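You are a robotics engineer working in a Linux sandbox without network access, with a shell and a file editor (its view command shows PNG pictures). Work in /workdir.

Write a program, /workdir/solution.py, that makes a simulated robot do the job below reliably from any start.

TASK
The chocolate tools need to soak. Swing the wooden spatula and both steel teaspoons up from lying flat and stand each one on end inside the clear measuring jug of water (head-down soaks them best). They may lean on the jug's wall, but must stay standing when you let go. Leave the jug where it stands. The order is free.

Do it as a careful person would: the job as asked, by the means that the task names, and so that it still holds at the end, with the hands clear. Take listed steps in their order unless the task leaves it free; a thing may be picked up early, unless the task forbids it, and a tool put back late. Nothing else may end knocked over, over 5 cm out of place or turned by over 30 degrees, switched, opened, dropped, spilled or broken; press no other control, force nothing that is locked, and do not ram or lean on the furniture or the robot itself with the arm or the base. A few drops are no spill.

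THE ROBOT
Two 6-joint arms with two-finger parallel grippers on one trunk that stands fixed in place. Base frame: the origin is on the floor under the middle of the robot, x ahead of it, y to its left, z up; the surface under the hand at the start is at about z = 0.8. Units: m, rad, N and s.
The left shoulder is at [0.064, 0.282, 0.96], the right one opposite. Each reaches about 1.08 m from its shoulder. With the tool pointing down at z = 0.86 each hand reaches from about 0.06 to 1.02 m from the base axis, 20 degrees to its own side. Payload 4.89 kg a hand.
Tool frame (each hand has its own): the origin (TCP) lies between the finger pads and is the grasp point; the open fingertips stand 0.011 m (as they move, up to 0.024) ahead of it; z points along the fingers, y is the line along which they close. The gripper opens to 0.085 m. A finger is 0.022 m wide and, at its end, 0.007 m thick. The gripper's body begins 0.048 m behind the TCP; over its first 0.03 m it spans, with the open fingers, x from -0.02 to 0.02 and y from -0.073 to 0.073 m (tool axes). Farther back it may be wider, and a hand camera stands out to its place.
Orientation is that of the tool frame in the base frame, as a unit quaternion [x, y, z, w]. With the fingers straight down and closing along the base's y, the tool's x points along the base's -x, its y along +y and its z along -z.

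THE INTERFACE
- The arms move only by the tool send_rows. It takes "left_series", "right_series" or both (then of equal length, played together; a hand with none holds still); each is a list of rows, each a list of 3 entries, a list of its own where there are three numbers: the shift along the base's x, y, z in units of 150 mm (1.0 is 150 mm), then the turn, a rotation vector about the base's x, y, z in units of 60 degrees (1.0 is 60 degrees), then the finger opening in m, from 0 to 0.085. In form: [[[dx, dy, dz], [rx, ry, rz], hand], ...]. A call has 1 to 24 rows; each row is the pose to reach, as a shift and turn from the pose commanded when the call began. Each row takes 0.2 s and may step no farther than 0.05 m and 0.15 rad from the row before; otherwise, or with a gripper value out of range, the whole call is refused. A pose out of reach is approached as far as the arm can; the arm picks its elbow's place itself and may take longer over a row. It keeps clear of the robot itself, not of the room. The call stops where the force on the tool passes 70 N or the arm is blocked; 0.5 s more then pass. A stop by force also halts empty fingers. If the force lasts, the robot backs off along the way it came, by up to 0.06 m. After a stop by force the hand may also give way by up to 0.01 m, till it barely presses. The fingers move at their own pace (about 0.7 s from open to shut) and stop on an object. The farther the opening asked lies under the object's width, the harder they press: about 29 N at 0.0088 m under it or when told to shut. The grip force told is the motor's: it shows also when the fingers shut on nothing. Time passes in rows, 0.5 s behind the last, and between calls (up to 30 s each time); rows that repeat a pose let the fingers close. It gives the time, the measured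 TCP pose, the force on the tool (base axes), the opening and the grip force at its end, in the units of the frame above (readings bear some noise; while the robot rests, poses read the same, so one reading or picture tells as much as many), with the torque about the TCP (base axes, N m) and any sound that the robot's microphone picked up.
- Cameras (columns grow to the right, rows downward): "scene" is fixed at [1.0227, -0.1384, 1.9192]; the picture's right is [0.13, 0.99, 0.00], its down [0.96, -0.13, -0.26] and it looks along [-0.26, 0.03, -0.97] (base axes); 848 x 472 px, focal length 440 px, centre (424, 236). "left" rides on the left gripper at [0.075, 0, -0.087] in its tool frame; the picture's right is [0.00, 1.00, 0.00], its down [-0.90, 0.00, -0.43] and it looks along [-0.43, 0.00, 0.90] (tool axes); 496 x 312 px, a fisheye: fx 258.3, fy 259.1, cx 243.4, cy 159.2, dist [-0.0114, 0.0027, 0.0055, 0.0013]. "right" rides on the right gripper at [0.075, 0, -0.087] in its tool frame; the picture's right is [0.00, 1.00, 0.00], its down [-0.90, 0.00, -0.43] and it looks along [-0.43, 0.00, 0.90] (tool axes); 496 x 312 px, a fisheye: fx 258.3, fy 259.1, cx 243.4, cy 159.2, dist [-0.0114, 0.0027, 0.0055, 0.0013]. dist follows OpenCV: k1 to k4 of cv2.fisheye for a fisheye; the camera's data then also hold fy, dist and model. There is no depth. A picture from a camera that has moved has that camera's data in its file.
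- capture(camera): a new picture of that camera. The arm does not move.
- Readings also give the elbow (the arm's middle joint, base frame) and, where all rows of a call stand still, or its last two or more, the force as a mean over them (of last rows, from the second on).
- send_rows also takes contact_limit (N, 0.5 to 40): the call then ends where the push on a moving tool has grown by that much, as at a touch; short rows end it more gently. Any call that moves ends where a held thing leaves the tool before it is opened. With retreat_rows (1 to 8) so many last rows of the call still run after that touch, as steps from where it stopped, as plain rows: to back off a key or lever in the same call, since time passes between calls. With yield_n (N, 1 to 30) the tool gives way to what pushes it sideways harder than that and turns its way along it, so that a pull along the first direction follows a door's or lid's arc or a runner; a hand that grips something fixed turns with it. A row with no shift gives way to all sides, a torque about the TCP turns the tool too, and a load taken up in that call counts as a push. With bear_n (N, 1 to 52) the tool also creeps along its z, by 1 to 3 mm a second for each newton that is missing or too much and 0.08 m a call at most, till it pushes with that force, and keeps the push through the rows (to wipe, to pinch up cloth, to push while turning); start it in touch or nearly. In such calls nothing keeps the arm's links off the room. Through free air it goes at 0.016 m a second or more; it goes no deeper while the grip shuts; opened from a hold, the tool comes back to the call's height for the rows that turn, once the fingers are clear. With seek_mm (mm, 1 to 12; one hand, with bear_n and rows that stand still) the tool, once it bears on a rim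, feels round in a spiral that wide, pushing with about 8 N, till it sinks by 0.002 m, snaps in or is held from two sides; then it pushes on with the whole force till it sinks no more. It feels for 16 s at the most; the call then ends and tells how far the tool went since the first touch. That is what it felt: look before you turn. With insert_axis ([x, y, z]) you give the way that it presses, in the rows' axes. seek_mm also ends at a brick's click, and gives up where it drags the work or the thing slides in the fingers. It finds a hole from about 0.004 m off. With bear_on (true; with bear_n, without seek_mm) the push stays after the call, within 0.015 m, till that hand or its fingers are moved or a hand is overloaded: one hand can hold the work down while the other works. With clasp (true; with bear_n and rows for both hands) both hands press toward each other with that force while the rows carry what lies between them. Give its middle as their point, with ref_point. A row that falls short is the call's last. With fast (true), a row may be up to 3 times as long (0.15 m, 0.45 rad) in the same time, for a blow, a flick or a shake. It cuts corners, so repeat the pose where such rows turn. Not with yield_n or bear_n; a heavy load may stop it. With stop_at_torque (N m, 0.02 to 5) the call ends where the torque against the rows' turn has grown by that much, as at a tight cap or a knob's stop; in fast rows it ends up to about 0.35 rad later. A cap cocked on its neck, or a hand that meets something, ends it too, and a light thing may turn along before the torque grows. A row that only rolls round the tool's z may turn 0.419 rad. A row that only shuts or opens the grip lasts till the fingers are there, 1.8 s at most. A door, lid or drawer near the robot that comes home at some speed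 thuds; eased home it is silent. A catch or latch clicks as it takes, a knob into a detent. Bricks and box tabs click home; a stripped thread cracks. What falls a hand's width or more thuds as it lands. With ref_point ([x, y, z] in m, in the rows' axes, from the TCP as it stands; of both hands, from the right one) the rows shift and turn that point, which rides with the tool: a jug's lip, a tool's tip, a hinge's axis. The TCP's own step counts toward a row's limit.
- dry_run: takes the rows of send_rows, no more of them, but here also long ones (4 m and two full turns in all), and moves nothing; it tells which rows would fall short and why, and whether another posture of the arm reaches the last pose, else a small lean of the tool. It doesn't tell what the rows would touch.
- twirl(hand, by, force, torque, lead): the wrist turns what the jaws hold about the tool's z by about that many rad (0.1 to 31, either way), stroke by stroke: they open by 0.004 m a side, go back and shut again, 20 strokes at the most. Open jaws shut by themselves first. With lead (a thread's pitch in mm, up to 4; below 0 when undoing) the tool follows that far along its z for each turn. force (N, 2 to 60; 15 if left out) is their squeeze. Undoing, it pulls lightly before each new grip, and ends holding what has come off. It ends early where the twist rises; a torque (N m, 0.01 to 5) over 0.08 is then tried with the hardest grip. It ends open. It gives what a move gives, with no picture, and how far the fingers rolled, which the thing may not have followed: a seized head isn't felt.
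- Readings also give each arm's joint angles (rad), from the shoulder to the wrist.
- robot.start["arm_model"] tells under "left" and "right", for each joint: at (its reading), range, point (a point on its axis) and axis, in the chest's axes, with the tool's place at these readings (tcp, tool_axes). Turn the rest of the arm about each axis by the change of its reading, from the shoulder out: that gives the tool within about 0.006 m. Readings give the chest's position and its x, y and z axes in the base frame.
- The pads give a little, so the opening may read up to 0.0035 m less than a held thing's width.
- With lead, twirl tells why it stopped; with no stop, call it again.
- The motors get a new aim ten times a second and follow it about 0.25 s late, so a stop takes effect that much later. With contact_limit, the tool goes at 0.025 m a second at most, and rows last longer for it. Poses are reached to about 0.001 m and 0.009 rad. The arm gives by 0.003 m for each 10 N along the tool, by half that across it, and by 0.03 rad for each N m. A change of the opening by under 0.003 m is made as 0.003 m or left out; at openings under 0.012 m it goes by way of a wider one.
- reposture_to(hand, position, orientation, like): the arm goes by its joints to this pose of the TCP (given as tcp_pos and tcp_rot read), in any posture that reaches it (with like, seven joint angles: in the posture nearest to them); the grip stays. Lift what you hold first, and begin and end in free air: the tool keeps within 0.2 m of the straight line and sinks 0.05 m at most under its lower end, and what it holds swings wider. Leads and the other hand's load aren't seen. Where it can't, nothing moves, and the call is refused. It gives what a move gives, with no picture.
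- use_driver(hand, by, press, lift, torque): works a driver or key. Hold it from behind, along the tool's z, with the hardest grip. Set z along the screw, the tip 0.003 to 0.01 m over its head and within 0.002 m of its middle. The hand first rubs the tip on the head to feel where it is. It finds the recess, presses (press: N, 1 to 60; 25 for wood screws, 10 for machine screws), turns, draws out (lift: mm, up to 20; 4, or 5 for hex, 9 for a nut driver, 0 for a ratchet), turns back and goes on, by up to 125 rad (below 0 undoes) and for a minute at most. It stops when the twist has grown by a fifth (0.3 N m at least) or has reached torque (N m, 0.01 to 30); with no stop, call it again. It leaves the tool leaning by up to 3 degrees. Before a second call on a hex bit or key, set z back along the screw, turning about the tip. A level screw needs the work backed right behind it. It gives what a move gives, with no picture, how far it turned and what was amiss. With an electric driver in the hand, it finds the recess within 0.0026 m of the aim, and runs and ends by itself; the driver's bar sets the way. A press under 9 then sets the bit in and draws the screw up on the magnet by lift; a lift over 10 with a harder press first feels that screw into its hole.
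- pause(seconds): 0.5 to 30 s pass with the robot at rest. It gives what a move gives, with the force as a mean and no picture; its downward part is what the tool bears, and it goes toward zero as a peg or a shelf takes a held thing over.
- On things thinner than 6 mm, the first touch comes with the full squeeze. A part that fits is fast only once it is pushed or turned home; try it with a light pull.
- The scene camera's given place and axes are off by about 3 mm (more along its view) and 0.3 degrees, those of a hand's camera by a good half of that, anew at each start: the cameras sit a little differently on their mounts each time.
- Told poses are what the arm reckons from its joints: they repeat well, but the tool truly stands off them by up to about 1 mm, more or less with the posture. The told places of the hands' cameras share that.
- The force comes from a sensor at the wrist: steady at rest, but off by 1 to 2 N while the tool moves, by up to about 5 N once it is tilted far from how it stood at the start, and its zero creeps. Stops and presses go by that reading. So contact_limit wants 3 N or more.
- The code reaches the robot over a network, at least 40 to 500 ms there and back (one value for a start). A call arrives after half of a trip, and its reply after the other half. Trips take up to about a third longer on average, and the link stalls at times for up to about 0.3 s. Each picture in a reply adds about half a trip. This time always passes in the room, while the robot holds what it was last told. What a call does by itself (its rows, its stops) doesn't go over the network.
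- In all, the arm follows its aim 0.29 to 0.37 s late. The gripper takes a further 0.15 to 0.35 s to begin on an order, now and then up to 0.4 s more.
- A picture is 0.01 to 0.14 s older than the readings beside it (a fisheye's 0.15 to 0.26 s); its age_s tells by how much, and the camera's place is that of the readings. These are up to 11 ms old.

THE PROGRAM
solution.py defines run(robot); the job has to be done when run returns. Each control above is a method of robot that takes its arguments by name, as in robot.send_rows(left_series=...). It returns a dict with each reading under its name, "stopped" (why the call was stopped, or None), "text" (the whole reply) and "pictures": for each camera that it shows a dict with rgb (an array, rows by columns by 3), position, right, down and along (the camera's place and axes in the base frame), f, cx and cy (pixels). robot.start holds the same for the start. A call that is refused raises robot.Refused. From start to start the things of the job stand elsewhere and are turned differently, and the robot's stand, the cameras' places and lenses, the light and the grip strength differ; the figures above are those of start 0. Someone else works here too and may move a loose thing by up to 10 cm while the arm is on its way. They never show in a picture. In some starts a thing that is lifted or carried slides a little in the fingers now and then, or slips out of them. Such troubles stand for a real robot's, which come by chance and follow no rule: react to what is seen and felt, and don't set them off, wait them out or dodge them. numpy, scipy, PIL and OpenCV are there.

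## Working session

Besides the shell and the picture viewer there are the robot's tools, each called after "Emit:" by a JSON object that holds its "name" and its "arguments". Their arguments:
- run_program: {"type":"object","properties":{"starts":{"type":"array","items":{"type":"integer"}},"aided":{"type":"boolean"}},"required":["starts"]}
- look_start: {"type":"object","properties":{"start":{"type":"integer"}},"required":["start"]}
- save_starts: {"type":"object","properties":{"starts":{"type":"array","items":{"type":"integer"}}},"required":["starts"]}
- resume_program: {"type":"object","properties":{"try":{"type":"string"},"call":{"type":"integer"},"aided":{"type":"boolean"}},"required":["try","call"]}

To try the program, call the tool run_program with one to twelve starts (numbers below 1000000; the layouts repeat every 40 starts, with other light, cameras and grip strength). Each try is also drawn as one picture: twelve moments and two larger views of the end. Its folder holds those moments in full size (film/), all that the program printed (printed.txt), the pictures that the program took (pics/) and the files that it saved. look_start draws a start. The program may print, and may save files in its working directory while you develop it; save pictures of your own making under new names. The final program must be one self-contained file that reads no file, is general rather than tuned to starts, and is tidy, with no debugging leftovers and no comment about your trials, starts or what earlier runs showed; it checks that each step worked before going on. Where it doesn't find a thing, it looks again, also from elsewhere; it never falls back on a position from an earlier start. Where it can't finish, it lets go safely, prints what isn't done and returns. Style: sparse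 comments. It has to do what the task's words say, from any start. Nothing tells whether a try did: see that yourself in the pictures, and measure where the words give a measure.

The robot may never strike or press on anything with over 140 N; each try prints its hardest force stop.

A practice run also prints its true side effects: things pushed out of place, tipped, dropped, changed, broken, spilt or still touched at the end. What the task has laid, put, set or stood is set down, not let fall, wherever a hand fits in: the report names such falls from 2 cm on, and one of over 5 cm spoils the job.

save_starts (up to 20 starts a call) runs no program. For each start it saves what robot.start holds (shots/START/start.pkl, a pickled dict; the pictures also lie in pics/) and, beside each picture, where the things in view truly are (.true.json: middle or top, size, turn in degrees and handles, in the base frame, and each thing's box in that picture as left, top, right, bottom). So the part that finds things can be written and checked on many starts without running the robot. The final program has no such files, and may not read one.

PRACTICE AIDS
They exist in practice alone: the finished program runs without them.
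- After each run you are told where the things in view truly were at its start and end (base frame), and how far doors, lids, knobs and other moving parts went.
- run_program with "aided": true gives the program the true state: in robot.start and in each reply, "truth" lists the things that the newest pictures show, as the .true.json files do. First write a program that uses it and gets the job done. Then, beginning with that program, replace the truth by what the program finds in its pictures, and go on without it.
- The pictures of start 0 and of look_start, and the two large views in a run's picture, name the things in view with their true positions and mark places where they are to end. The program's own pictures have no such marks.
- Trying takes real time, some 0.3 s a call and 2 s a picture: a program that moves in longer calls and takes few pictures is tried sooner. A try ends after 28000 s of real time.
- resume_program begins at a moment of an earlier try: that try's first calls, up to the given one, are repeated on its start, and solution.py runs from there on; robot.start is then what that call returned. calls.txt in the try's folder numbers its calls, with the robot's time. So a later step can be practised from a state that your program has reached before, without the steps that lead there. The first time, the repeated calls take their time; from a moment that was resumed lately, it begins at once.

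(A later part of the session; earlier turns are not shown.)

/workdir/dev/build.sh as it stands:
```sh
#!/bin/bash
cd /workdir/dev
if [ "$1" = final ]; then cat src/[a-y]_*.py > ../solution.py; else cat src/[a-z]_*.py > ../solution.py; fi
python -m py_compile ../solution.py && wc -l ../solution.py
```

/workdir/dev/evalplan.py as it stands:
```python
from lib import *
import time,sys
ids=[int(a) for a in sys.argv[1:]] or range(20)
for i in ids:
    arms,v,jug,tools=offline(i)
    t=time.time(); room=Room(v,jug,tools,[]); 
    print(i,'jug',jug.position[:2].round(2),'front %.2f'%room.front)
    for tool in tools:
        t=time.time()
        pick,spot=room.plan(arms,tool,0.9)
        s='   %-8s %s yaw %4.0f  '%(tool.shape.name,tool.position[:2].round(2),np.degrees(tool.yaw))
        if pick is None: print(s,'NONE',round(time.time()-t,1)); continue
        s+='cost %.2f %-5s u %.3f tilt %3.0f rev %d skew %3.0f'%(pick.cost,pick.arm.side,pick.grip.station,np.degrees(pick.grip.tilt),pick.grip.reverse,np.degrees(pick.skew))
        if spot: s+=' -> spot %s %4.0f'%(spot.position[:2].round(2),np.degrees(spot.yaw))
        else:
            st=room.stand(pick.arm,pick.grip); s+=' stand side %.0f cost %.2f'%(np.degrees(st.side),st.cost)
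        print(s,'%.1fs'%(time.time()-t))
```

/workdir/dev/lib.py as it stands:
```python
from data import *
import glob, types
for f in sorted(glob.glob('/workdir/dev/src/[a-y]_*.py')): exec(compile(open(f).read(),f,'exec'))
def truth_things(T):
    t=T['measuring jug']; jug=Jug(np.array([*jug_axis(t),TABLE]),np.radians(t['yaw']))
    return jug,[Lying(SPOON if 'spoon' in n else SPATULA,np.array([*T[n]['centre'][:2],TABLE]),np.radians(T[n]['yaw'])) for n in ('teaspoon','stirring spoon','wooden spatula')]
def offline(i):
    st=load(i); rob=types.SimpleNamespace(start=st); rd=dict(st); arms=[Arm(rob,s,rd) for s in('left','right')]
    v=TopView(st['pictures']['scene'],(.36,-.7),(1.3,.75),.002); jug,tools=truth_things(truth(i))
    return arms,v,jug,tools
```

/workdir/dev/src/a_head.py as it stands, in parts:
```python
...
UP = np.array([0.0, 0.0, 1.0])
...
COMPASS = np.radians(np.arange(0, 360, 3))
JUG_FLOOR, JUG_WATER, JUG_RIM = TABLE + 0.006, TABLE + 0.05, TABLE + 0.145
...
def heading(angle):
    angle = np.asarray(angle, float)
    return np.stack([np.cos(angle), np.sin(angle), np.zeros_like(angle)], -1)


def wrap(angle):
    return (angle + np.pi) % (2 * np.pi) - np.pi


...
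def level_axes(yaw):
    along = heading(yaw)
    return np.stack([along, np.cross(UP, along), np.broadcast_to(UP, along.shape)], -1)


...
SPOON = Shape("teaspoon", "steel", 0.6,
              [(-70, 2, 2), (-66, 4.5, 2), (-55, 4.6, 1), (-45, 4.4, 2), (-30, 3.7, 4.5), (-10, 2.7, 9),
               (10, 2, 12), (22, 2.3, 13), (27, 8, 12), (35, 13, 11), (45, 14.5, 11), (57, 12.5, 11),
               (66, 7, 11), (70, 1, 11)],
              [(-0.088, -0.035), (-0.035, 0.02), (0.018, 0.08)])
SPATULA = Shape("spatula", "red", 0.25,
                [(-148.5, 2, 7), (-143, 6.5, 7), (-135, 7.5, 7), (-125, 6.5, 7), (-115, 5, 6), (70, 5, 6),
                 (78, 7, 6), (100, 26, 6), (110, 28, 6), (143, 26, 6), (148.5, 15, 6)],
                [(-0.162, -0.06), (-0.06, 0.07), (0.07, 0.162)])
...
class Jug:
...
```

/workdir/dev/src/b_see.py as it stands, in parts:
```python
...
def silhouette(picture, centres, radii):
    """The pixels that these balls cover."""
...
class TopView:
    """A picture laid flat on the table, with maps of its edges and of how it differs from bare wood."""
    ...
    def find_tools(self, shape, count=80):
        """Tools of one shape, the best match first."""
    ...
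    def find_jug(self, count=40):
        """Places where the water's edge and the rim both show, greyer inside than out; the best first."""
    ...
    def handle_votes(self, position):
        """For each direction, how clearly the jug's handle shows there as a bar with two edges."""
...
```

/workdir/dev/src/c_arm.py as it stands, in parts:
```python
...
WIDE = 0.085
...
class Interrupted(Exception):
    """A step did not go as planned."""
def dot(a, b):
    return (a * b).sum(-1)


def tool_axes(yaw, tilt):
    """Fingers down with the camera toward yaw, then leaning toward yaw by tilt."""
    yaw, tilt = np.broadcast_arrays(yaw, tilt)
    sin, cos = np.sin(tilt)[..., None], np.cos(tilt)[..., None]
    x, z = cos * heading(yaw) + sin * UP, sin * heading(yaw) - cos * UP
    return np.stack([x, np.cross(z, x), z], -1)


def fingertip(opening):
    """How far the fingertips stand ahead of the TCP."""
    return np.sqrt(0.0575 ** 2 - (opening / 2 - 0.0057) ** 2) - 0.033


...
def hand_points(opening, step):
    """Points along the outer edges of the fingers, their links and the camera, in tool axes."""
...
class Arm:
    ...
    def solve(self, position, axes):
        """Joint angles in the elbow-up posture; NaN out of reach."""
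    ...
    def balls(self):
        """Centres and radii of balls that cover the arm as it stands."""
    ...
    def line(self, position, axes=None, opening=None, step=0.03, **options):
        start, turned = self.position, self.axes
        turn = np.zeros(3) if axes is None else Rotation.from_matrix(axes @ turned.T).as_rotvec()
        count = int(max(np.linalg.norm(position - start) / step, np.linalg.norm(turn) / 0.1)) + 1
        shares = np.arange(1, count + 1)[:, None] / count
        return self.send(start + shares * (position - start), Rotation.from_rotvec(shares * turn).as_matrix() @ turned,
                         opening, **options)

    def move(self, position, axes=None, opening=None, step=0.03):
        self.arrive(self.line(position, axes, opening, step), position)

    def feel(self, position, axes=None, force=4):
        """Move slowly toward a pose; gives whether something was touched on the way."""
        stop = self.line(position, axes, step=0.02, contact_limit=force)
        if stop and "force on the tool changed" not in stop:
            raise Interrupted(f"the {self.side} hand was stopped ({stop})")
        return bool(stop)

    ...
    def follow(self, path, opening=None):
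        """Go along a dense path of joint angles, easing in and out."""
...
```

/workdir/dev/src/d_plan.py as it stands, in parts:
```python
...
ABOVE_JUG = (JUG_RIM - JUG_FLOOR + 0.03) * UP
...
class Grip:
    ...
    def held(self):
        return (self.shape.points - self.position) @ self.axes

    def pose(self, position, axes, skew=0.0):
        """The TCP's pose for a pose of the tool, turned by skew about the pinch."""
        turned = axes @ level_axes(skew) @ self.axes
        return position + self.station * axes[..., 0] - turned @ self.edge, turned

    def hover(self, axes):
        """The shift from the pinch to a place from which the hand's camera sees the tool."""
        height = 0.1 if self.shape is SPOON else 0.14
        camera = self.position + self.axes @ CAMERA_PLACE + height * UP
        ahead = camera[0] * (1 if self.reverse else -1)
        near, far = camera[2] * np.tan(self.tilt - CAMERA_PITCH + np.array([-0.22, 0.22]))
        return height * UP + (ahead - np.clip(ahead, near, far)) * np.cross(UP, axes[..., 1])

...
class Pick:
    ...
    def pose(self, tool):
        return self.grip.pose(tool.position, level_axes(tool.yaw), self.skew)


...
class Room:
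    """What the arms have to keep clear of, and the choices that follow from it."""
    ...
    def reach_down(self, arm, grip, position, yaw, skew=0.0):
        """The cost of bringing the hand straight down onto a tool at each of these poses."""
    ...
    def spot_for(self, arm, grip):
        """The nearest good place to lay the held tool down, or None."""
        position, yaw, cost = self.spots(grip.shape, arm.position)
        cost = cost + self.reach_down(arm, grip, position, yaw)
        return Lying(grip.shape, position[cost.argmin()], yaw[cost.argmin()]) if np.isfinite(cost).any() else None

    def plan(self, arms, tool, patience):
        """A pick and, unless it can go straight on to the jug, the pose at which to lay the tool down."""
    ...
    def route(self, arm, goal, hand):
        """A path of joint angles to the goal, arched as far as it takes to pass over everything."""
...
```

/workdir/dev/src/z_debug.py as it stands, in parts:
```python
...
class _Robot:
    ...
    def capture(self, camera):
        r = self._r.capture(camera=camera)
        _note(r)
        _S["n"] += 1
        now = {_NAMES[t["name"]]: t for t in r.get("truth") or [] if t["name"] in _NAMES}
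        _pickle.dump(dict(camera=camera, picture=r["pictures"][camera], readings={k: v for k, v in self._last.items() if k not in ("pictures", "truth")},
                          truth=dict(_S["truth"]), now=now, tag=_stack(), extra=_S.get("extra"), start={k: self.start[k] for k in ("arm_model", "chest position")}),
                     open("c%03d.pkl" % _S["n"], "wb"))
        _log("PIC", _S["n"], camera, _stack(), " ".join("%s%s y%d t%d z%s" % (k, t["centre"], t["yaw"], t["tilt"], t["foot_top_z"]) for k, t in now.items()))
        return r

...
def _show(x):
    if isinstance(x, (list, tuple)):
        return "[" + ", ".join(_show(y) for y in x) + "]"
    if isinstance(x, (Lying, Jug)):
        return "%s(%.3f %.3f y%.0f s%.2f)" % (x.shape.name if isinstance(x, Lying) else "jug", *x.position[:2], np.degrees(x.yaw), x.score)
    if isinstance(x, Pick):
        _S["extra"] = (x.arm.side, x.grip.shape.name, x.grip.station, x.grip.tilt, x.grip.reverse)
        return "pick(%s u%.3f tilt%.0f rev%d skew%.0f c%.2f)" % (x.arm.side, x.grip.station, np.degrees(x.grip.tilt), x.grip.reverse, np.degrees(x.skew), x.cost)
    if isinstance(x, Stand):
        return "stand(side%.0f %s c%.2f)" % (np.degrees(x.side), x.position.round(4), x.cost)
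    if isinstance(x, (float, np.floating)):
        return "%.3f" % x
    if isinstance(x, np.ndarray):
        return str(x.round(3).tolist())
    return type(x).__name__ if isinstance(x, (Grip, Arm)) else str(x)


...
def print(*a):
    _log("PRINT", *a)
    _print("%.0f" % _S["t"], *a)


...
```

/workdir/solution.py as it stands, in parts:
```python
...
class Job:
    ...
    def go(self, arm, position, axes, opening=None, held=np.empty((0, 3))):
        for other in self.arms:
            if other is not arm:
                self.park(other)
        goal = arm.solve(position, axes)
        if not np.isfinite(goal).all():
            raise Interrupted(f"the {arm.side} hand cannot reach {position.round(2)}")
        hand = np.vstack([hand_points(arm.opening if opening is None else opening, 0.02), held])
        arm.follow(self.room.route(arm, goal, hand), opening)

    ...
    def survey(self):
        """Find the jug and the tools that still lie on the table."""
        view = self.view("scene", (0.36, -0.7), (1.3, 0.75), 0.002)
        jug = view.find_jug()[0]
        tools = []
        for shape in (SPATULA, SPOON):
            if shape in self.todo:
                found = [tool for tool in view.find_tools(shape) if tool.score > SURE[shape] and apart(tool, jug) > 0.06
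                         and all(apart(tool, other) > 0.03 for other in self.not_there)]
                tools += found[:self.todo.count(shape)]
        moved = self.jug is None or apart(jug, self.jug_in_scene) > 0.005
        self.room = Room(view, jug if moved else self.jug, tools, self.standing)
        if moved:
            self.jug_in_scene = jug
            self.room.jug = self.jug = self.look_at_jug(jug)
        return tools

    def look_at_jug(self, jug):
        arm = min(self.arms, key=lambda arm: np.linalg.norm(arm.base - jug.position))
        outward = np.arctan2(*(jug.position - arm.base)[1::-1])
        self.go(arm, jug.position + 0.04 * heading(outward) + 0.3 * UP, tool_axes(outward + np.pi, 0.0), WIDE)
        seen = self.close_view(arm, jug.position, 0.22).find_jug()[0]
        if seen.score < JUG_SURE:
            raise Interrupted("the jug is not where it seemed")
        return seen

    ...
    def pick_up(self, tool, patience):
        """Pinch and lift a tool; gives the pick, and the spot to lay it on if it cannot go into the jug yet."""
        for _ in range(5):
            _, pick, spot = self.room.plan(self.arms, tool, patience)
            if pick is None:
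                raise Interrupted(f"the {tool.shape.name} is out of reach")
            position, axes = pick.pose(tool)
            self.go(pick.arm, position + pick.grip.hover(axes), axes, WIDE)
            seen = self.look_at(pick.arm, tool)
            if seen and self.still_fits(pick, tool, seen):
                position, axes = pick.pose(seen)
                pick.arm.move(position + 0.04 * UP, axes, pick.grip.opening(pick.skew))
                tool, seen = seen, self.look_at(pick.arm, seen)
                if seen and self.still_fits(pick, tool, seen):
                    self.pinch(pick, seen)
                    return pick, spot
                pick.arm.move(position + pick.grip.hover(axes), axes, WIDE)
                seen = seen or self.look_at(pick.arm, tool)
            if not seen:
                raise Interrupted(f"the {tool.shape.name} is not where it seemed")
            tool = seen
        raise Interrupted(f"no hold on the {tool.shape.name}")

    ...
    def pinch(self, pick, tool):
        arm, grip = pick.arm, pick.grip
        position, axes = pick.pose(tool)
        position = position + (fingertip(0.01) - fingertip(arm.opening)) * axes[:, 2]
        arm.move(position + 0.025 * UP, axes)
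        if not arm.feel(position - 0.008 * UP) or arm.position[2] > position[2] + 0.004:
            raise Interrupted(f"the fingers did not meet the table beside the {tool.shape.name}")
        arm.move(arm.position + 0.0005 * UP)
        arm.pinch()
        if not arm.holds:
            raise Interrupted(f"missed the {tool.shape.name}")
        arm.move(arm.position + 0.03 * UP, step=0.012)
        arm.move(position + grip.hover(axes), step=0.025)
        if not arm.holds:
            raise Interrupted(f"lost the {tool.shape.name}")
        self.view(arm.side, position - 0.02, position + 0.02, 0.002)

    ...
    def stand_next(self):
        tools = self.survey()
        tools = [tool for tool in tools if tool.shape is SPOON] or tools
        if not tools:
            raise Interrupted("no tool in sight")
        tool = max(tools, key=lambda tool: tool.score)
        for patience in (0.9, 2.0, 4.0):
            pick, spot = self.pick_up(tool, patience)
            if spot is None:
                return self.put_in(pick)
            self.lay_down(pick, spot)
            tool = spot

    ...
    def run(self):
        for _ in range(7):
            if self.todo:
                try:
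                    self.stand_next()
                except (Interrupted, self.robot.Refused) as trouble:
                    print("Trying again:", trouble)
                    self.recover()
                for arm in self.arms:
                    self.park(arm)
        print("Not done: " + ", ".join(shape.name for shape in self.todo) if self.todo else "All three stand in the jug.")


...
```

```bash
cd /workdir/dev; export OMP_NUM_THREADS=1 OPENBLAS_NUM_THREADS=1
sed -i 's/\bapart(/box_distance(/g' src/d_plan.py
cat > src/e_job.py <<'EOF'


# ---------------------------------------------------------------- the job

LIKELY = {SPOON: 0.55, SPATULA: 0.43}
SURE = {SPOON: 0.48, SPATULA: 0.42}
JUG_SURE = 0.35
NOTHING = np.empty((0, 3))


def apart(a, b):
    return np.linalg.norm(a.position - b.position)


class Job:
    def __init__(self, robot):
        self.robot, self.readings = robot, dict(robot.start)
        self.arms = [Arm(robot, side, self.readings) for side in ("left", "right")]
        self.todo = [SPOON, SPOON, SPATULA]
        self.standing = []
        self.misses = []
        self.room = self.jug_in_scene = self.carrying = None

    def view(self, camera, low, high, cell):
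        self.readings.update(self.robot.pause(seconds=0.5))
        picture = self.robot.capture(camera=camera)["pictures"][camera]
        hidden = np.any([silhouette(picture, *arm.balls()) for arm in self.arms], 0)
        return TopView(picture, low, high, cell, hidden)

    def scene(self):
        return self.view("scene", (0.36, -0.7), (1.3, 0.75), 0.002)

    def close_view(self, arm, middle, half):
        return self.view(arm.side, middle - half, middle + half, 0.001)

    def go(self, arm, position, axes, held=NOTHING):
        for other in self.arms:
            if other is not arm:
                self.park(other)
        goal = arm.solve(position, axes)
        if not np.isfinite(goal).all():
            raise Interrupted(f"the {arm.side} hand cannot reach {position.round(2)}")
        opening = 0.0 if len(held) else WIDE
        arm.follow(self.room.route(arm, goal, np.vstack([hand_points(opening, 0.02), held])), opening)

    def park(self, arm):
        if np.abs(arm.joints - arm.home).max() > 0.1 and not arm.holds:
            arm.follow(self.room.route(arm, arm.home, hand_points(WIDE, 0.02)), WIDE)

    def survey(self):
        """Find the jug and the tools that still lie on the table."""
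        view = self.scene()
        jug = view.find_jug()[0]
        tools = []
        for shape in dict.fromkeys(self.todo):
            found = [tool for tool in view.find_tools(shape) if apart(tool, jug) > 0.06]
            for tool in found:
                tool.score -= 0.12 * sum(apart(tool, miss) < 0.03 for miss in self.misses)
            found.sort(key=lambda tool: -tool.score)
            tools += [tool for tool in found[:self.todo.count(shape)] if tool.score > LIKELY[shape]]
        if self.jug_in_scene and apart(jug, self.jug_in_scene) < 0.005:
            self.room = Room(view, self.room.jug, tools, self.standing)
            return tools
        votes = view.handle_votes(jug.position)
        jug.yaw = COMPASS[votes.argmax()]
        self.room, self.jug_in_scene = Room(view, jug, tools, self.standing), None
        arm = min(self.arms, key=lambda arm: np.linalg.norm(arm.base - jug.position))
        close = self.look_at_jug(arm, np.arctan2(*(arm.base - jug.position)[1::-1]))
        self.room.jug.yaw = COMPASS[(votes + close.handle_votes(self.room.jug.position)).argmax()]
        self.jug_in_scene = jug
        return tools

    def look_at_jug(self, arm, yaw, held=NOTHING):
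        """Bring the jug's place up to date from a pose beside and above it; gives the view."""
        axes = tool_axes(yaw, -0.15)
        height = max(0.3, 0.18 - (held @ axes[2]).min(initial=0))
        for _ in range(4):
            jug = self.room.jug
            beside = 0.08 * np.sign(dot(arm.position - jug.position, axes[:, 1])) * axes[:, 1] * bool(len(held))
            self.go(arm, jug.position + beside + 0.03 * heading(yaw) + height * UP, axes, held)
            view = self.close_view(arm, jug.position, 0.22)
            seen = view.find_jug()[0]
            sure = seen.score > JUG_SURE
            self.room.jug = Jug((seen if sure else self.scene().find_jug()[0]).position, jug.yaw)
            if sure and apart(seen, jug) < 0.03:
                return view
        raise Interrupted("the jug is not where it seemed")

    def look_at(self, arm, tool):
        found = self.close_view(arm, tool.position, tool.shape.end + 0.13).find_tools(tool.shape, 30)
        best = max(found, key=lambda seen: seen.score - 0.8 * apart(seen, tool))
        return best if best.score > SURE[tool.shape] else None

    def pick_up(self, tool, patience):
        """Pinch and lift a tool; gives the pick, and the spot to lay it on if it cannot go into the jug yet."""
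        for _ in range(5):
            pick, spot = self.room.plan(self.arms, tool, patience)
            if pick is None:
                self.misses.append(tool)
                raise Interrupted(f"the {tool.shape.name} is out of reach")
            position, axes = pick.pose(tool)
            self.go(pick.arm, position + pick.grip.hover(axes), axes)
            seen = self.look_at(pick.arm, tool)
            if seen and self.still_fits(pick, tool, seen):
                position, axes = pick.pose(seen)
                pick.arm.move(position + 0.04 * UP, axes, pick.grip.opening(pick.skew))
                tool, seen = seen, self.look_at(pick.arm, seen)
                if seen and self.still_fits(pick, tool, seen):
                    self.pinch(pick, seen)
                    return pick, spot
                pick.arm.move(position + pick.grip.hover(axes), axes, WIDE)
                seen = self.look_at(pick.arm, tool)
            if not seen:
                self.misses.append(tool)
                raise Interrupted(f"the {tool.shape.name} is not where it seemed")
            tool = seen
        raise Interrupted(f"no hold on the {tool.shape.name}")

    def still_fits(self, pick, planned, seen):
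        cost = self.room.reach_down(pick.arm, pick.grip, seen.position[None], np.array([seen.yaw]), pick.skew)[0]
        return apart(planned, seen) < 0.02 and abs(wrap(planned.yaw - seen.yaw)) < 0.15 and cost < pick.cost + 1

    def pinch(self, pick, tool):
        arm, grip = pick.arm, pick.grip
        position, axes = pick.pose(tool)
        touch = position + (fingertip(0.01) - fingertip(arm.opening)) * axes[:, 2]
        arm.move(touch + 0.025 * UP, axes)
        if not arm.feel(touch - 0.008 * UP) or arm.position[2] > touch[2] + 0.004:
            raise Interrupted(f"the fingers did not meet the table beside the {tool.shape.name}")
        arm.move(arm.position + 0.0005 * UP)
        arm.pinch()
        self.carrying = pick
        if not arm.holds:
            raise Interrupted(f"missed the {tool.shape.name}")
        arm.move(arm.position + 0.03 * UP, step=0.012)
        arm.move(position + 0.1 * UP, step=0.025)

    def lay_down(self, pick, spot):
        arm, grip = pick.arm, pick.grip
        position, axes = grip.pose(spot.position, level_axes(spot.yaw))
        self.go(arm, position + grip.hover(axes), axes, grip.held())
        arm.move(position + 0.035 * UP)
        arm.feel(position - 0.005 * UP)
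        arm.move(arm.position + 0.001 * UP)
        arm.grip(0.034)
        arm.move(position + 0.04 * UP)

    def put_in(self, pick):
        arm, grip = pick.arm, pick.grip
        blocked = []
        for _ in range(4):
            stand = self.room.stand(arm, grip, blocked)
            if stand:
                self.look_at_jug(arm, stand.side + np.pi * (stand.axes[:, 0] @ heading(stand.side) < 0), grip.held())
                stand = self.room.stand(arm, grip, blocked)
            if not stand:
                break
            self.go(arm, stand.position + ABOVE_JUG, stand.axes, grip.held())
            self.close_view(arm, self.room.jug.position, 0.02)
            touched = arm.feel(stand.position - 0.015 * UP)
            self.close_view(arm, self.room.jug.position, 0.02)
            if touched and arm.position[2] < stand.position[2] + 0.012:
                return self.let_go(arm, stand)
            blocked.append(stand)
            arm.move(stand.position + ABOVE_JUG, step=0.015)
        raise Interrupted(f"the {grip.shape.name} does not get down to the jug's floor")

    def let_go(self, arm, stand):
        arm.move(arm.position + 0.0005 * UP)
        if stand.shape is SPOON:
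            arm.grip(0.016)
            arm.move(arm.position + 0.03 * (UP - stand.axes[:, 2]), step=0.012)
            arm.move(arm.position + 0.06 * UP)
        else:
            arm.grip(0.045)
            away = -heading(stand.side) * np.sign(heading(stand.side) @ stand.axes[:, 2])
            arm.move(arm.position + 0.09 * away + 0.05 * UP, step=0.02)
        self.todo.remove(stand.shape)
        self.standing.append(stand)
        if stand.shape is SPOON:
            self.look_at_jug(arm, stand.side + np.pi)
        else:
            self.close_view(arm, self.room.jug.position, 0.02)

    def stand_next(self):
        tools = self.survey()
        tools = [tool for tool in tools if tool.shape is SPOON] or tools
        if not tools:
            raise Interrupted("no tool in sight")
        tool = max(tools, key=lambda tool: tool.score)
        for patience in (0.9, 2.0, 4.0):
            pick, spot = self.pick_up(tool, patience)
            if spot is None:
                return self.put_in(pick)
            self.lay_down(pick, spot)
            tool = spot

    def recover(self):
        for arm in self.arms:
            if arm.holds:
                self.lay_down(self.carrying, self.room.spot_for(arm, self.carrying.grip))
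            elif arm.position[2] < JUG_RIM + 0.03:
                arm.grip(max(arm.opening, 0.016))
                arm.line(arm.position + 0.08 * UP, step=0.02)

    def run(self):
        for _ in range(6):
            if self.todo:
                try:
                    self.stand_next()
                except (Interrupted, self.robot.Refused) as trouble:
                    print("Trying again:", trouble)
                    self.recover()
                for arm in self.arms:
                    self.park(arm)
        self.scene()
        print("Not done: " + ", ".join(shape.name for shape in self.todo) if self.todo else "All three stand in the jug.")


def run(robot):
    Job(robot).run()
EOF
sed -i 's/"stand(side%.0f %s c%.2f)" % (np.degrees(x.side), x.position.round(4), x.cost)/"stand(side%.0f %s z%s c%.2f)" % (np.degrees(x.side), x.position.round(4), x.axes[:, 2].round(2), x.cost)/' src/z_debug.py
python evalplan.py 2>&1 | cut -c1-150
```

```text
0 jug [ 0.72 -0.14] front 0.58
   teaspoon [ 1.08 -0.22] yaw    5  cost 0.22 right u -0.033 tilt  51 rev 0 skew  20 stand side 10 cost 0.26 0.1s
   teaspoon [1.   0.15] yaw -149  cost 0.56 left  u -0.012 tilt -32 rev 0 skew -20 -> spot [0.73 0.28]  240 1.4s
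   spatula  [0.74 0.14] yaw -144  cost 0.47 left  u -0.035 tilt  50 rev 0 skew  20 stand side 330 cost 0.00 0.0s
1 jug [0.79 0.03] front 0.63
   teaspoon [ 0.94 -0.15] yaw  146  cost 0.29 right u -0.012 tilt -15 rev 0 skew  10 -> spot [ 0.78 -0.2 ]  120 1.7s
   teaspoon [1.08 0.18] yaw -124  cost 2.20 left  u -0.030 tilt  48 rev 1 skew -50 -> spot [0.78 0.44]  260 1.4s
   spatula  [0.75 0.3 ] yaw  -23  cost 0.00 left  u -0.035 tilt  50 rev 0 skew   0 stand side 340 cost 0.00 0.0s
2 jug [ 0.68 -0.08] front 0.59
   teaspoon [ 1.02 -0.16] yaw  -73  cost 1.19 right u 0.003 tilt -40 rev 0 skew -40 -> spot [ 0.74 -0.36]  240 1.6s
   teaspoon [0.97 0.15] yaw  -63  cost 0.20 left  u -0.003 tilt -25 rev 1 skew   0 -> spot [0.74 0.12]   20 1.6s
   spatula  [0.75 0.21] yaw   27  cost 0.00 left  u -0.035 tilt  50 rev 0 skew   0 stand side 330 cost 0.00 0.0s
3 jug [ 0.74 -0.29] front 0.58
   teaspoon [ 1.05 -0.16] yaw  -33  cost 2.45 right u -0.042 tilt -25 rev 1 skew  30 -> spot [ 0.73 -0.08]    0 1.5s
   teaspoon [0.85 0.32] yaw  -54  cost 0.04 left  u -0.003 tilt   0 rev 1 skew   0 -> spot [0.73 0.2 ]    0 1.1s
   spatula  [0.62 0.42] yaw  -86  cost 0.11 left  u -0.035 tilt  50 rev 0 skew   0 stand side 140 cost 0.00 0.0s
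4 jug [ 0.7  -0.14] front 0.53
   teaspoon [ 0.99 -0.21] yaw   32  cost 0.02 right u -0.033 tilt  56 rev 0 skew   0 stand side 10 cost 0.01 0.0s
   teaspoon [0.84 0.16] yaw  -39  cost 0.00 left  u -0.033 tilt  56 rev 0 skew   0 stand side 330 cost 0.01 0.0s
   spatula  [0.67 0.15] yaw  -75  cost 0.00 left  u -0.035 tilt  50 rev 0 skew   0 stand side 330 cost 0.00 0.0s
5 jug [ 0.81 -0.27] front 0.63
   teaspoon [ 0.96 -0.14] yaw  165  cost 1.67 right u 0.003 tilt -15 rev 0 skew  10 -> spot [ 0.78 -0.08]   40 1.8s
   teaspoon [0.98 0.18] yaw -165  cost 0.17 left  u 0.003 tilt -25 rev 0 skew   0 -> spot [0.78 0.12]   60 1.0s
   spatula  [0.68 0.25] yaw   93  cost 0.08 right u -0.035 tilt  50 rev 0 skew   0 stand side 0 cost 0.00 0.1s
6 jug [ 0.63 -0.18] front 0.54
   teaspoon [ 1.03 -0.15] yaw   13  cost 0.37 right u -0.033 tilt  56 rev 0 skew  20 stand side 10 cost 0.01 0.0s
   teaspoon [0.99 0.16] yaw  -40  cost 0.20 left  u -0.003 tilt -25 rev 1 skew   0 -> spot [0.69 0.16]  320 1.3s
   spatula  [0.57 0.1 ] yaw  -90  cost 0.00 left  u -0.035 tilt  50 rev 0 skew   0 stand side 320 cost 0.00 0.0s
7 jug [ 0.73 -0.12] front 0.53
   teaspoon [ 0.9  -0.22] yaw  -12  cost 0.04 right u -0.003 tilt   0 rev 0 skew   0 -> spot [ 0.68 -0.28]  340 1.8s
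   teaspoon [0.93 0.12] yaw   15  cost 2.27 left  u -0.033 tilt  56 rev 0 skew   0 stand side 330 cost 0.01 1.9s
   spatula  [0.68 0.17] yaw  -54  cost 0.15 left  u -0.035 tilt  50 rev 0 skew   0 stand side 330 cost 0.00 0.0s
8 jug [ 0.7  -0.14] front 0.63
   teaspoon [ 1.06 -0.24] yaw  170  cost 0.43 right u 0.003 tilt -32 rev 0 skew  20 -> spot [ 0.75 -0.32]   40 1.5s
   teaspoon [1.06 0.12] yaw   32  cost 0.83 left  u -0.033 tilt  51 rev 0 skew -20 stand side 330 cost 0.26 1.2s
   spatula  [0.81 0.17] yaw -109  cost 0.00 left  u -0.035 tilt  50 rev 0 skew   0 stand side 330 cost 0.00 0.0s
9 jug [ 0.78 -0.1 ] front 0.58
   teaspoon [ 0.96 -0.22] yaw -131  cost 0.22 right u 0.003 tilt -15 rev 0 skew -10 -> spot [ 0.73 -0.24]  320 1.2s
   teaspoon [1.03 0.12] yaw  173  cost 0.27 left  u 0.003 tilt -40 rev 0 skew   0 -> spot [0.73 0.44]  120 1.2s
   spatula  [0.73 0.24] yaw  -69  cost 0.00 left  u -0.035 tilt  50 rev 0 skew   0 stand side 150 cost 0.00 0.0s
10 jug [ 0.82 -0.13] front 0.64
   teaspoon [ 1.04 -0.11] yaw  -58  cost 3.52 right u -0.042 tilt  48 rev 1 skew -50 -> spot [ 0.79 -0.36]  300 1.3s
   teaspoon [1.02 0.25] yaw  -19  cost 0.00 left  u -0.033 tilt  51 rev 0 skew   0 stand side 320 cost 0.26 0.0s
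   spatula  [0.76 0.15] yaw   22  cost 0.00 left  u -0.035 tilt  50 rev 0 skew   0 stand side 150 cost 0.00 0.0s
11 jug [ 0.74 -0.12] front 0.59
   teaspoon [ 0.96 -0.2 ] yaw  162  cost 0.10 right u 0.003 tilt -15 rev 0 skew   0 -> spot [ 0.74 -0.36]  120 1.6s
   teaspoon [0.96 0.09] yaw  -40  cost 0.00 left  u -0.033 tilt  56 rev 0 skew   0 stand side 330 cost 0.01 0.0s
   spatula  [0.73 0.19] yaw   51  cost 0.00 left  u -0.035 tilt  50 rev 0 skew   0 stand side 330 cost 0.00 0.0s
12 jug [ 0.66 -0.06] front 0.53
   teaspoon [ 1.   -0.12] yaw  -51  cost 1.24 right u -0.003 tilt -32 rev 1 skew  30 -> spot [ 0.68 -0.24]  340 1.9s
   teaspoon [1.06 0.21] yaw    3  cost 0.34 left  u -0.033 tilt  51 rev 0 skew -20 stand side 330 cost 0.26 0.0s
   spatula  [0.66 0.28] yaw  -25  cost 0.00 left  u -0.035 tilt  50 rev 0 skew   0 stand side 330 cost 0.00 0.0s
13 jug [ 0.64 -0.19] front 0.58
   teaspoon [ 1.11 -0.27] yaw -162  cost 0.40 right u 0.003 tilt  48 rev 1 skew   0 -> spot [ 0.73 -0.48]  240 1.4s
   teaspoon [0.87 0.12] yaw  -51  cost 0.00 left  u -0.033 tilt  56 rev 0 skew   0 stand side 320 cost 0.01 0.0s
   spatula  [0.71 0.17] yaw  -74  cost 0.00 left  u -0.035 tilt  50 rev 0 skew   0 stand side 320 cost 0.00 0.0s
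14 jug [ 0.69 -0.22] front 0.54
   teaspoon [ 0.86 -0.19] yaw   31  cost 0.16 right u -0.012 tilt   0 rev 0 skew  10 -> spot [0.69 0.  ]   40 2.4s
   teaspoon [0.9  0.08] yaw -151  cost 0.19 left  u -0.012 tilt -15 rev 0 skew   0 -> spot [0.69 0.08]  220 2.0s
   spatula  [0.65 0.33] yaw -144  cost 0.17 left  u -0.035 tilt  40 rev 0 skew   0 stand side 320 cost 0.00 0.0s
15 jug [ 0.66 -0.17] front 0.53
   teaspoon [ 1.   -0.16] yaw -176  cost 0.17 right u 0.003 tilt -25 rev 0 skew   0 -> spot [ 0.68 -0.4 ]  220 1.6s
   teaspoon [0.82 0.16] yaw -111  cost 0.04 left  u -0.003 tilt   0 rev 0 skew   0 -> spot [0.68 0.2 ]  260 1.7s
   spatula  [0.59 0.14] yaw  111  cost 0.17 left  u -0.035 tilt  40 rev 0 skew   0 stand side 320 cost 0.00 0.1s
16 jug [ 0.72 -0.16] front 0.57
   teaspoon [ 0.92 -0.26] yaw   30  cost 0.01 right u -0.033 tilt  56 rev 0 skew   0 stand side 10 cost 0.01 0.0s
   teaspoon [1.08 0.1 ] yaw -173  cost 1.37 left  u 0.003 tilt  48 rev 1 skew -30 -> spot [0.72 0.32]  120 1.4s
   spatula  [0.73 0.1 ] yaw  127  cost 0.54 right u -0.035 tilt  40 rev 0 skew -10 stand side 10 cost 0.00 0.1s
17 jug [ 0.73 -0.3 ] front 0.58
   teaspoon [ 0.96 -0.19] yaw  -95  cost 0.24 right u 0.003 tilt -25 rev 0 skew -10 -> spot [ 0.73 -0.08]  340 1.6s
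   teaspoon [1.03 0.2 ] yaw    3  cost 0.25 left  u -0.003 tilt -32 rev 1 skew   0 -> spot [0.73 0.16]    0 1.4s
   spatula  [0.74 0.29] yaw -171  cost 0.40 left  u -0.035 tilt  30 rev 0 skew  10 stand side 140 cost 0.00 0.0s
18 jug [ 0.65 -0.13] front 0.53
   teaspoon [ 0.95 -0.1 ] yaw   21  cost 0.77 right u -0.033 tilt  56 rev 0 skew  20 stand side 10 cost 0.01 0.1s
   teaspoon [0.9  0.18] yaw   14  cost 0.34 left  u -0.003 tilt   0 rev 0 skew   0 -> spot [0.61 0.28]   80 2.5s
   spatula  [0.67 0.16] yaw -107  cost 0.00 left  u -0.035 tilt  50 rev 0 skew   0 stand side 330 cost 0.00 0.0s
19 jug [ 0.74 -0.08] front 0.58
   teaspoon [ 1.05 -0.11] yaw  176  cost 3.04 right u 0.003 tilt -40 rev 0 skew  30 -> spot [ 0.73 -0.4 ]  240 1.1s
   teaspoon [0.88 0.17] yaw  175  cost 0.04 left  u -0.003 tilt   0 rev 0 skew   0 -> spot [0.73 0.2 ]  240 1.2s
   spatula  [0.73 0.35] yaw    1  cost 0.07 left  u -0.035 tilt  50 rev 0 skew -10 stand side 330 cost 0.00 0.0s
```

```bash
cd /workdir/dev; ./build.sh
```

```text
1124 ../solution.py
```

Emit:
{"name": "run_program", "arguments": {"starts": [0,1,2,3], "aided": true}}

```text
start 0: the program ran to its end; ended at 245 s after 122 calls; force stops 0; side effects: none; picture: runs/010_start0/film.png
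truly, at the start (base frame, m): stirring spoon middle [1.002, 0.149, 0.807], turned -149.0 degrees; measuring jug middle [0.713, -0.133, 0.872], turned 130.0 degrees; teaspoon middle [1.075, -0.215, 0.807], turned 5.0 degrees; wooden spatula middle [0.738, 0.145, 0.806], turned -144.0 degrees
truly, at the end (base frame, m): stirring spoon middle [0.751, -0.174, 0.871], turned 119.0 degrees; measuring jug middle [0.713, -0.133, 0.872], turned 130.0 degrees; teaspoon middle [0.723, -0.11, 0.872], turned -130.0 degrees; wooden spatula middle [0.678, -0.169, 0.949], turned 32.0 degrees
truly, parts that move: ink pad lid turns from 0 (shut) to 178 (open) degrees: 178 at the start, 178 to 178 on the way, 178 at the end
245 All three stand in the jug.

start 1: the program ran to its end; ended at 426 s after 222 calls; force stops 0; side effects: none; picture: runs/010_start1/film.png
truly, at the start (base frame, m): stirring spoon middle [1.082, 0.175, 0.807], turned -124.0 degrees; measuring jug middle [0.775, 0.019, 0.872], turned -139.0 degrees; teaspoon middle [0.942, -0.148, 0.807], turned 146.0 degrees; wooden spatula middle [0.746, 0.299, 0.806], turned -23.0 degrees
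truly, at the end (base frame, m): stirring spoon middle [1.082, 0.175, 0.807], turned -124.0 degrees; measuring jug middle [0.775, 0.019, 0.872], turned -139.0 degrees; teaspoon middle [0.942, -0.148, 0.807], turned 146.0 degrees; wooden spatula middle [0.746, 0.299, 0.806], turned -23.0 degrees
51 Trying again: no hold on the teaspoon
116 Trying again: no hold on the teaspoon
190 Trying again: no hold on the teaspoon
259 Trying again: no hold on the teaspoon
337 Trying again: no hold on the teaspoon
412 Trying again: no hold on the teaspoon
426 Not done: teaspoon, teaspoon, spatula

start 2: the program ran to its end; ended at 427 s after 223 calls; force stops 0; side effects: none; picture: runs/010_start2/film.png
truly, at the start (base frame, m): stirring spoon middle [0.971, 0.15, 0.807], turned -63.0 degrees; measuring jug middle [0.692, -0.068, 0.872], turned 45.0 degrees; teaspoon middle [1.016, -0.16, 0.807], turned -73.0 degrees; wooden spatula middle [0.749, 0.212, 0.806], turned 27.0 degrees
truly, at the end (base frame, m): stirring spoon middle [0.701, -0.083, 0.864], turned -160.0 degrees; measuring jug middle [0.693, -0.068, 0.872], turned 45.0 degrees; teaspoon middle [0.717, -0.066, 0.872], turned -154.0 degrees; wooden spatula middle [0.734, 0.157, 0.806], turned 59.0 degrees
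truly, parts that move: ink pad lid turns from 0 (shut) to 178 (open) degrees: 178 at the start, 178 to 178 on the way, 178 at the end
247 Trying again: the left hand cannot reach [0.99 0.35 1.1 ]
283 Trying again: the left hand did not arrive (stopped in row 3 (left hand): the held thing left the tool; the commanded pose is now the measured one)
324 Trying again: the left hand cannot reach [0.91 0.28 1.16]
371 Trying again: the left hand did not arrive (stopped in row 3 (left hand): the held thing left the tool; the commanded pose is now the measured one)
409 Trying again: the left hand cannot reach [0.91 0.28 1.16]
426 Not done: spatula

start 3: the program ran to its end; ended at 521 s after 307 calls; force stops 0; side effects: none; picture: runs/010_start3/film.png
truly, at the start (base frame, m): stirring spoon middle [0.85, 0.317, 0.807], turned -54.0 degrees; measuring jug middle [0.746, -0.274, 0.872], turned 82.0 degrees; teaspoon middle [1.05, -0.157, 0.807], turned -33.0 degrees; wooden spatula middle [0.622, 0.422, 0.806], turned -86.0 degrees
truly, at the end (base frame, m): stirring spoon middle [0.85, 0.317, 0.807], turned -54.0 degrees; measuring jug middle [0.746, -0.274, 0.872], turned 82.0 degrees; teaspoon middle [1.05, -0.157, 0.807], turned -33.0 degrees; wooden spatula middle [0.622, 0.422, 0.806], turned -86.0 degrees
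86 Trying again: no hold on the teaspoon
172 Trying again: no hold on the teaspoon
259 Trying again: no hold on the teaspoon
346 Trying again: no hold on the teaspoon
429 Trying again: no hold on the teaspoon
512 Trying again: no hold on the teaspoon
521 Not done: teaspoon, teaspoon, spatula
```

```bash
ls /workdir/runs
```

```text
002_start0
003_start0
007_start4
008_start4
009_start4
010_start0
010_start1
010_start2
010_start3
```

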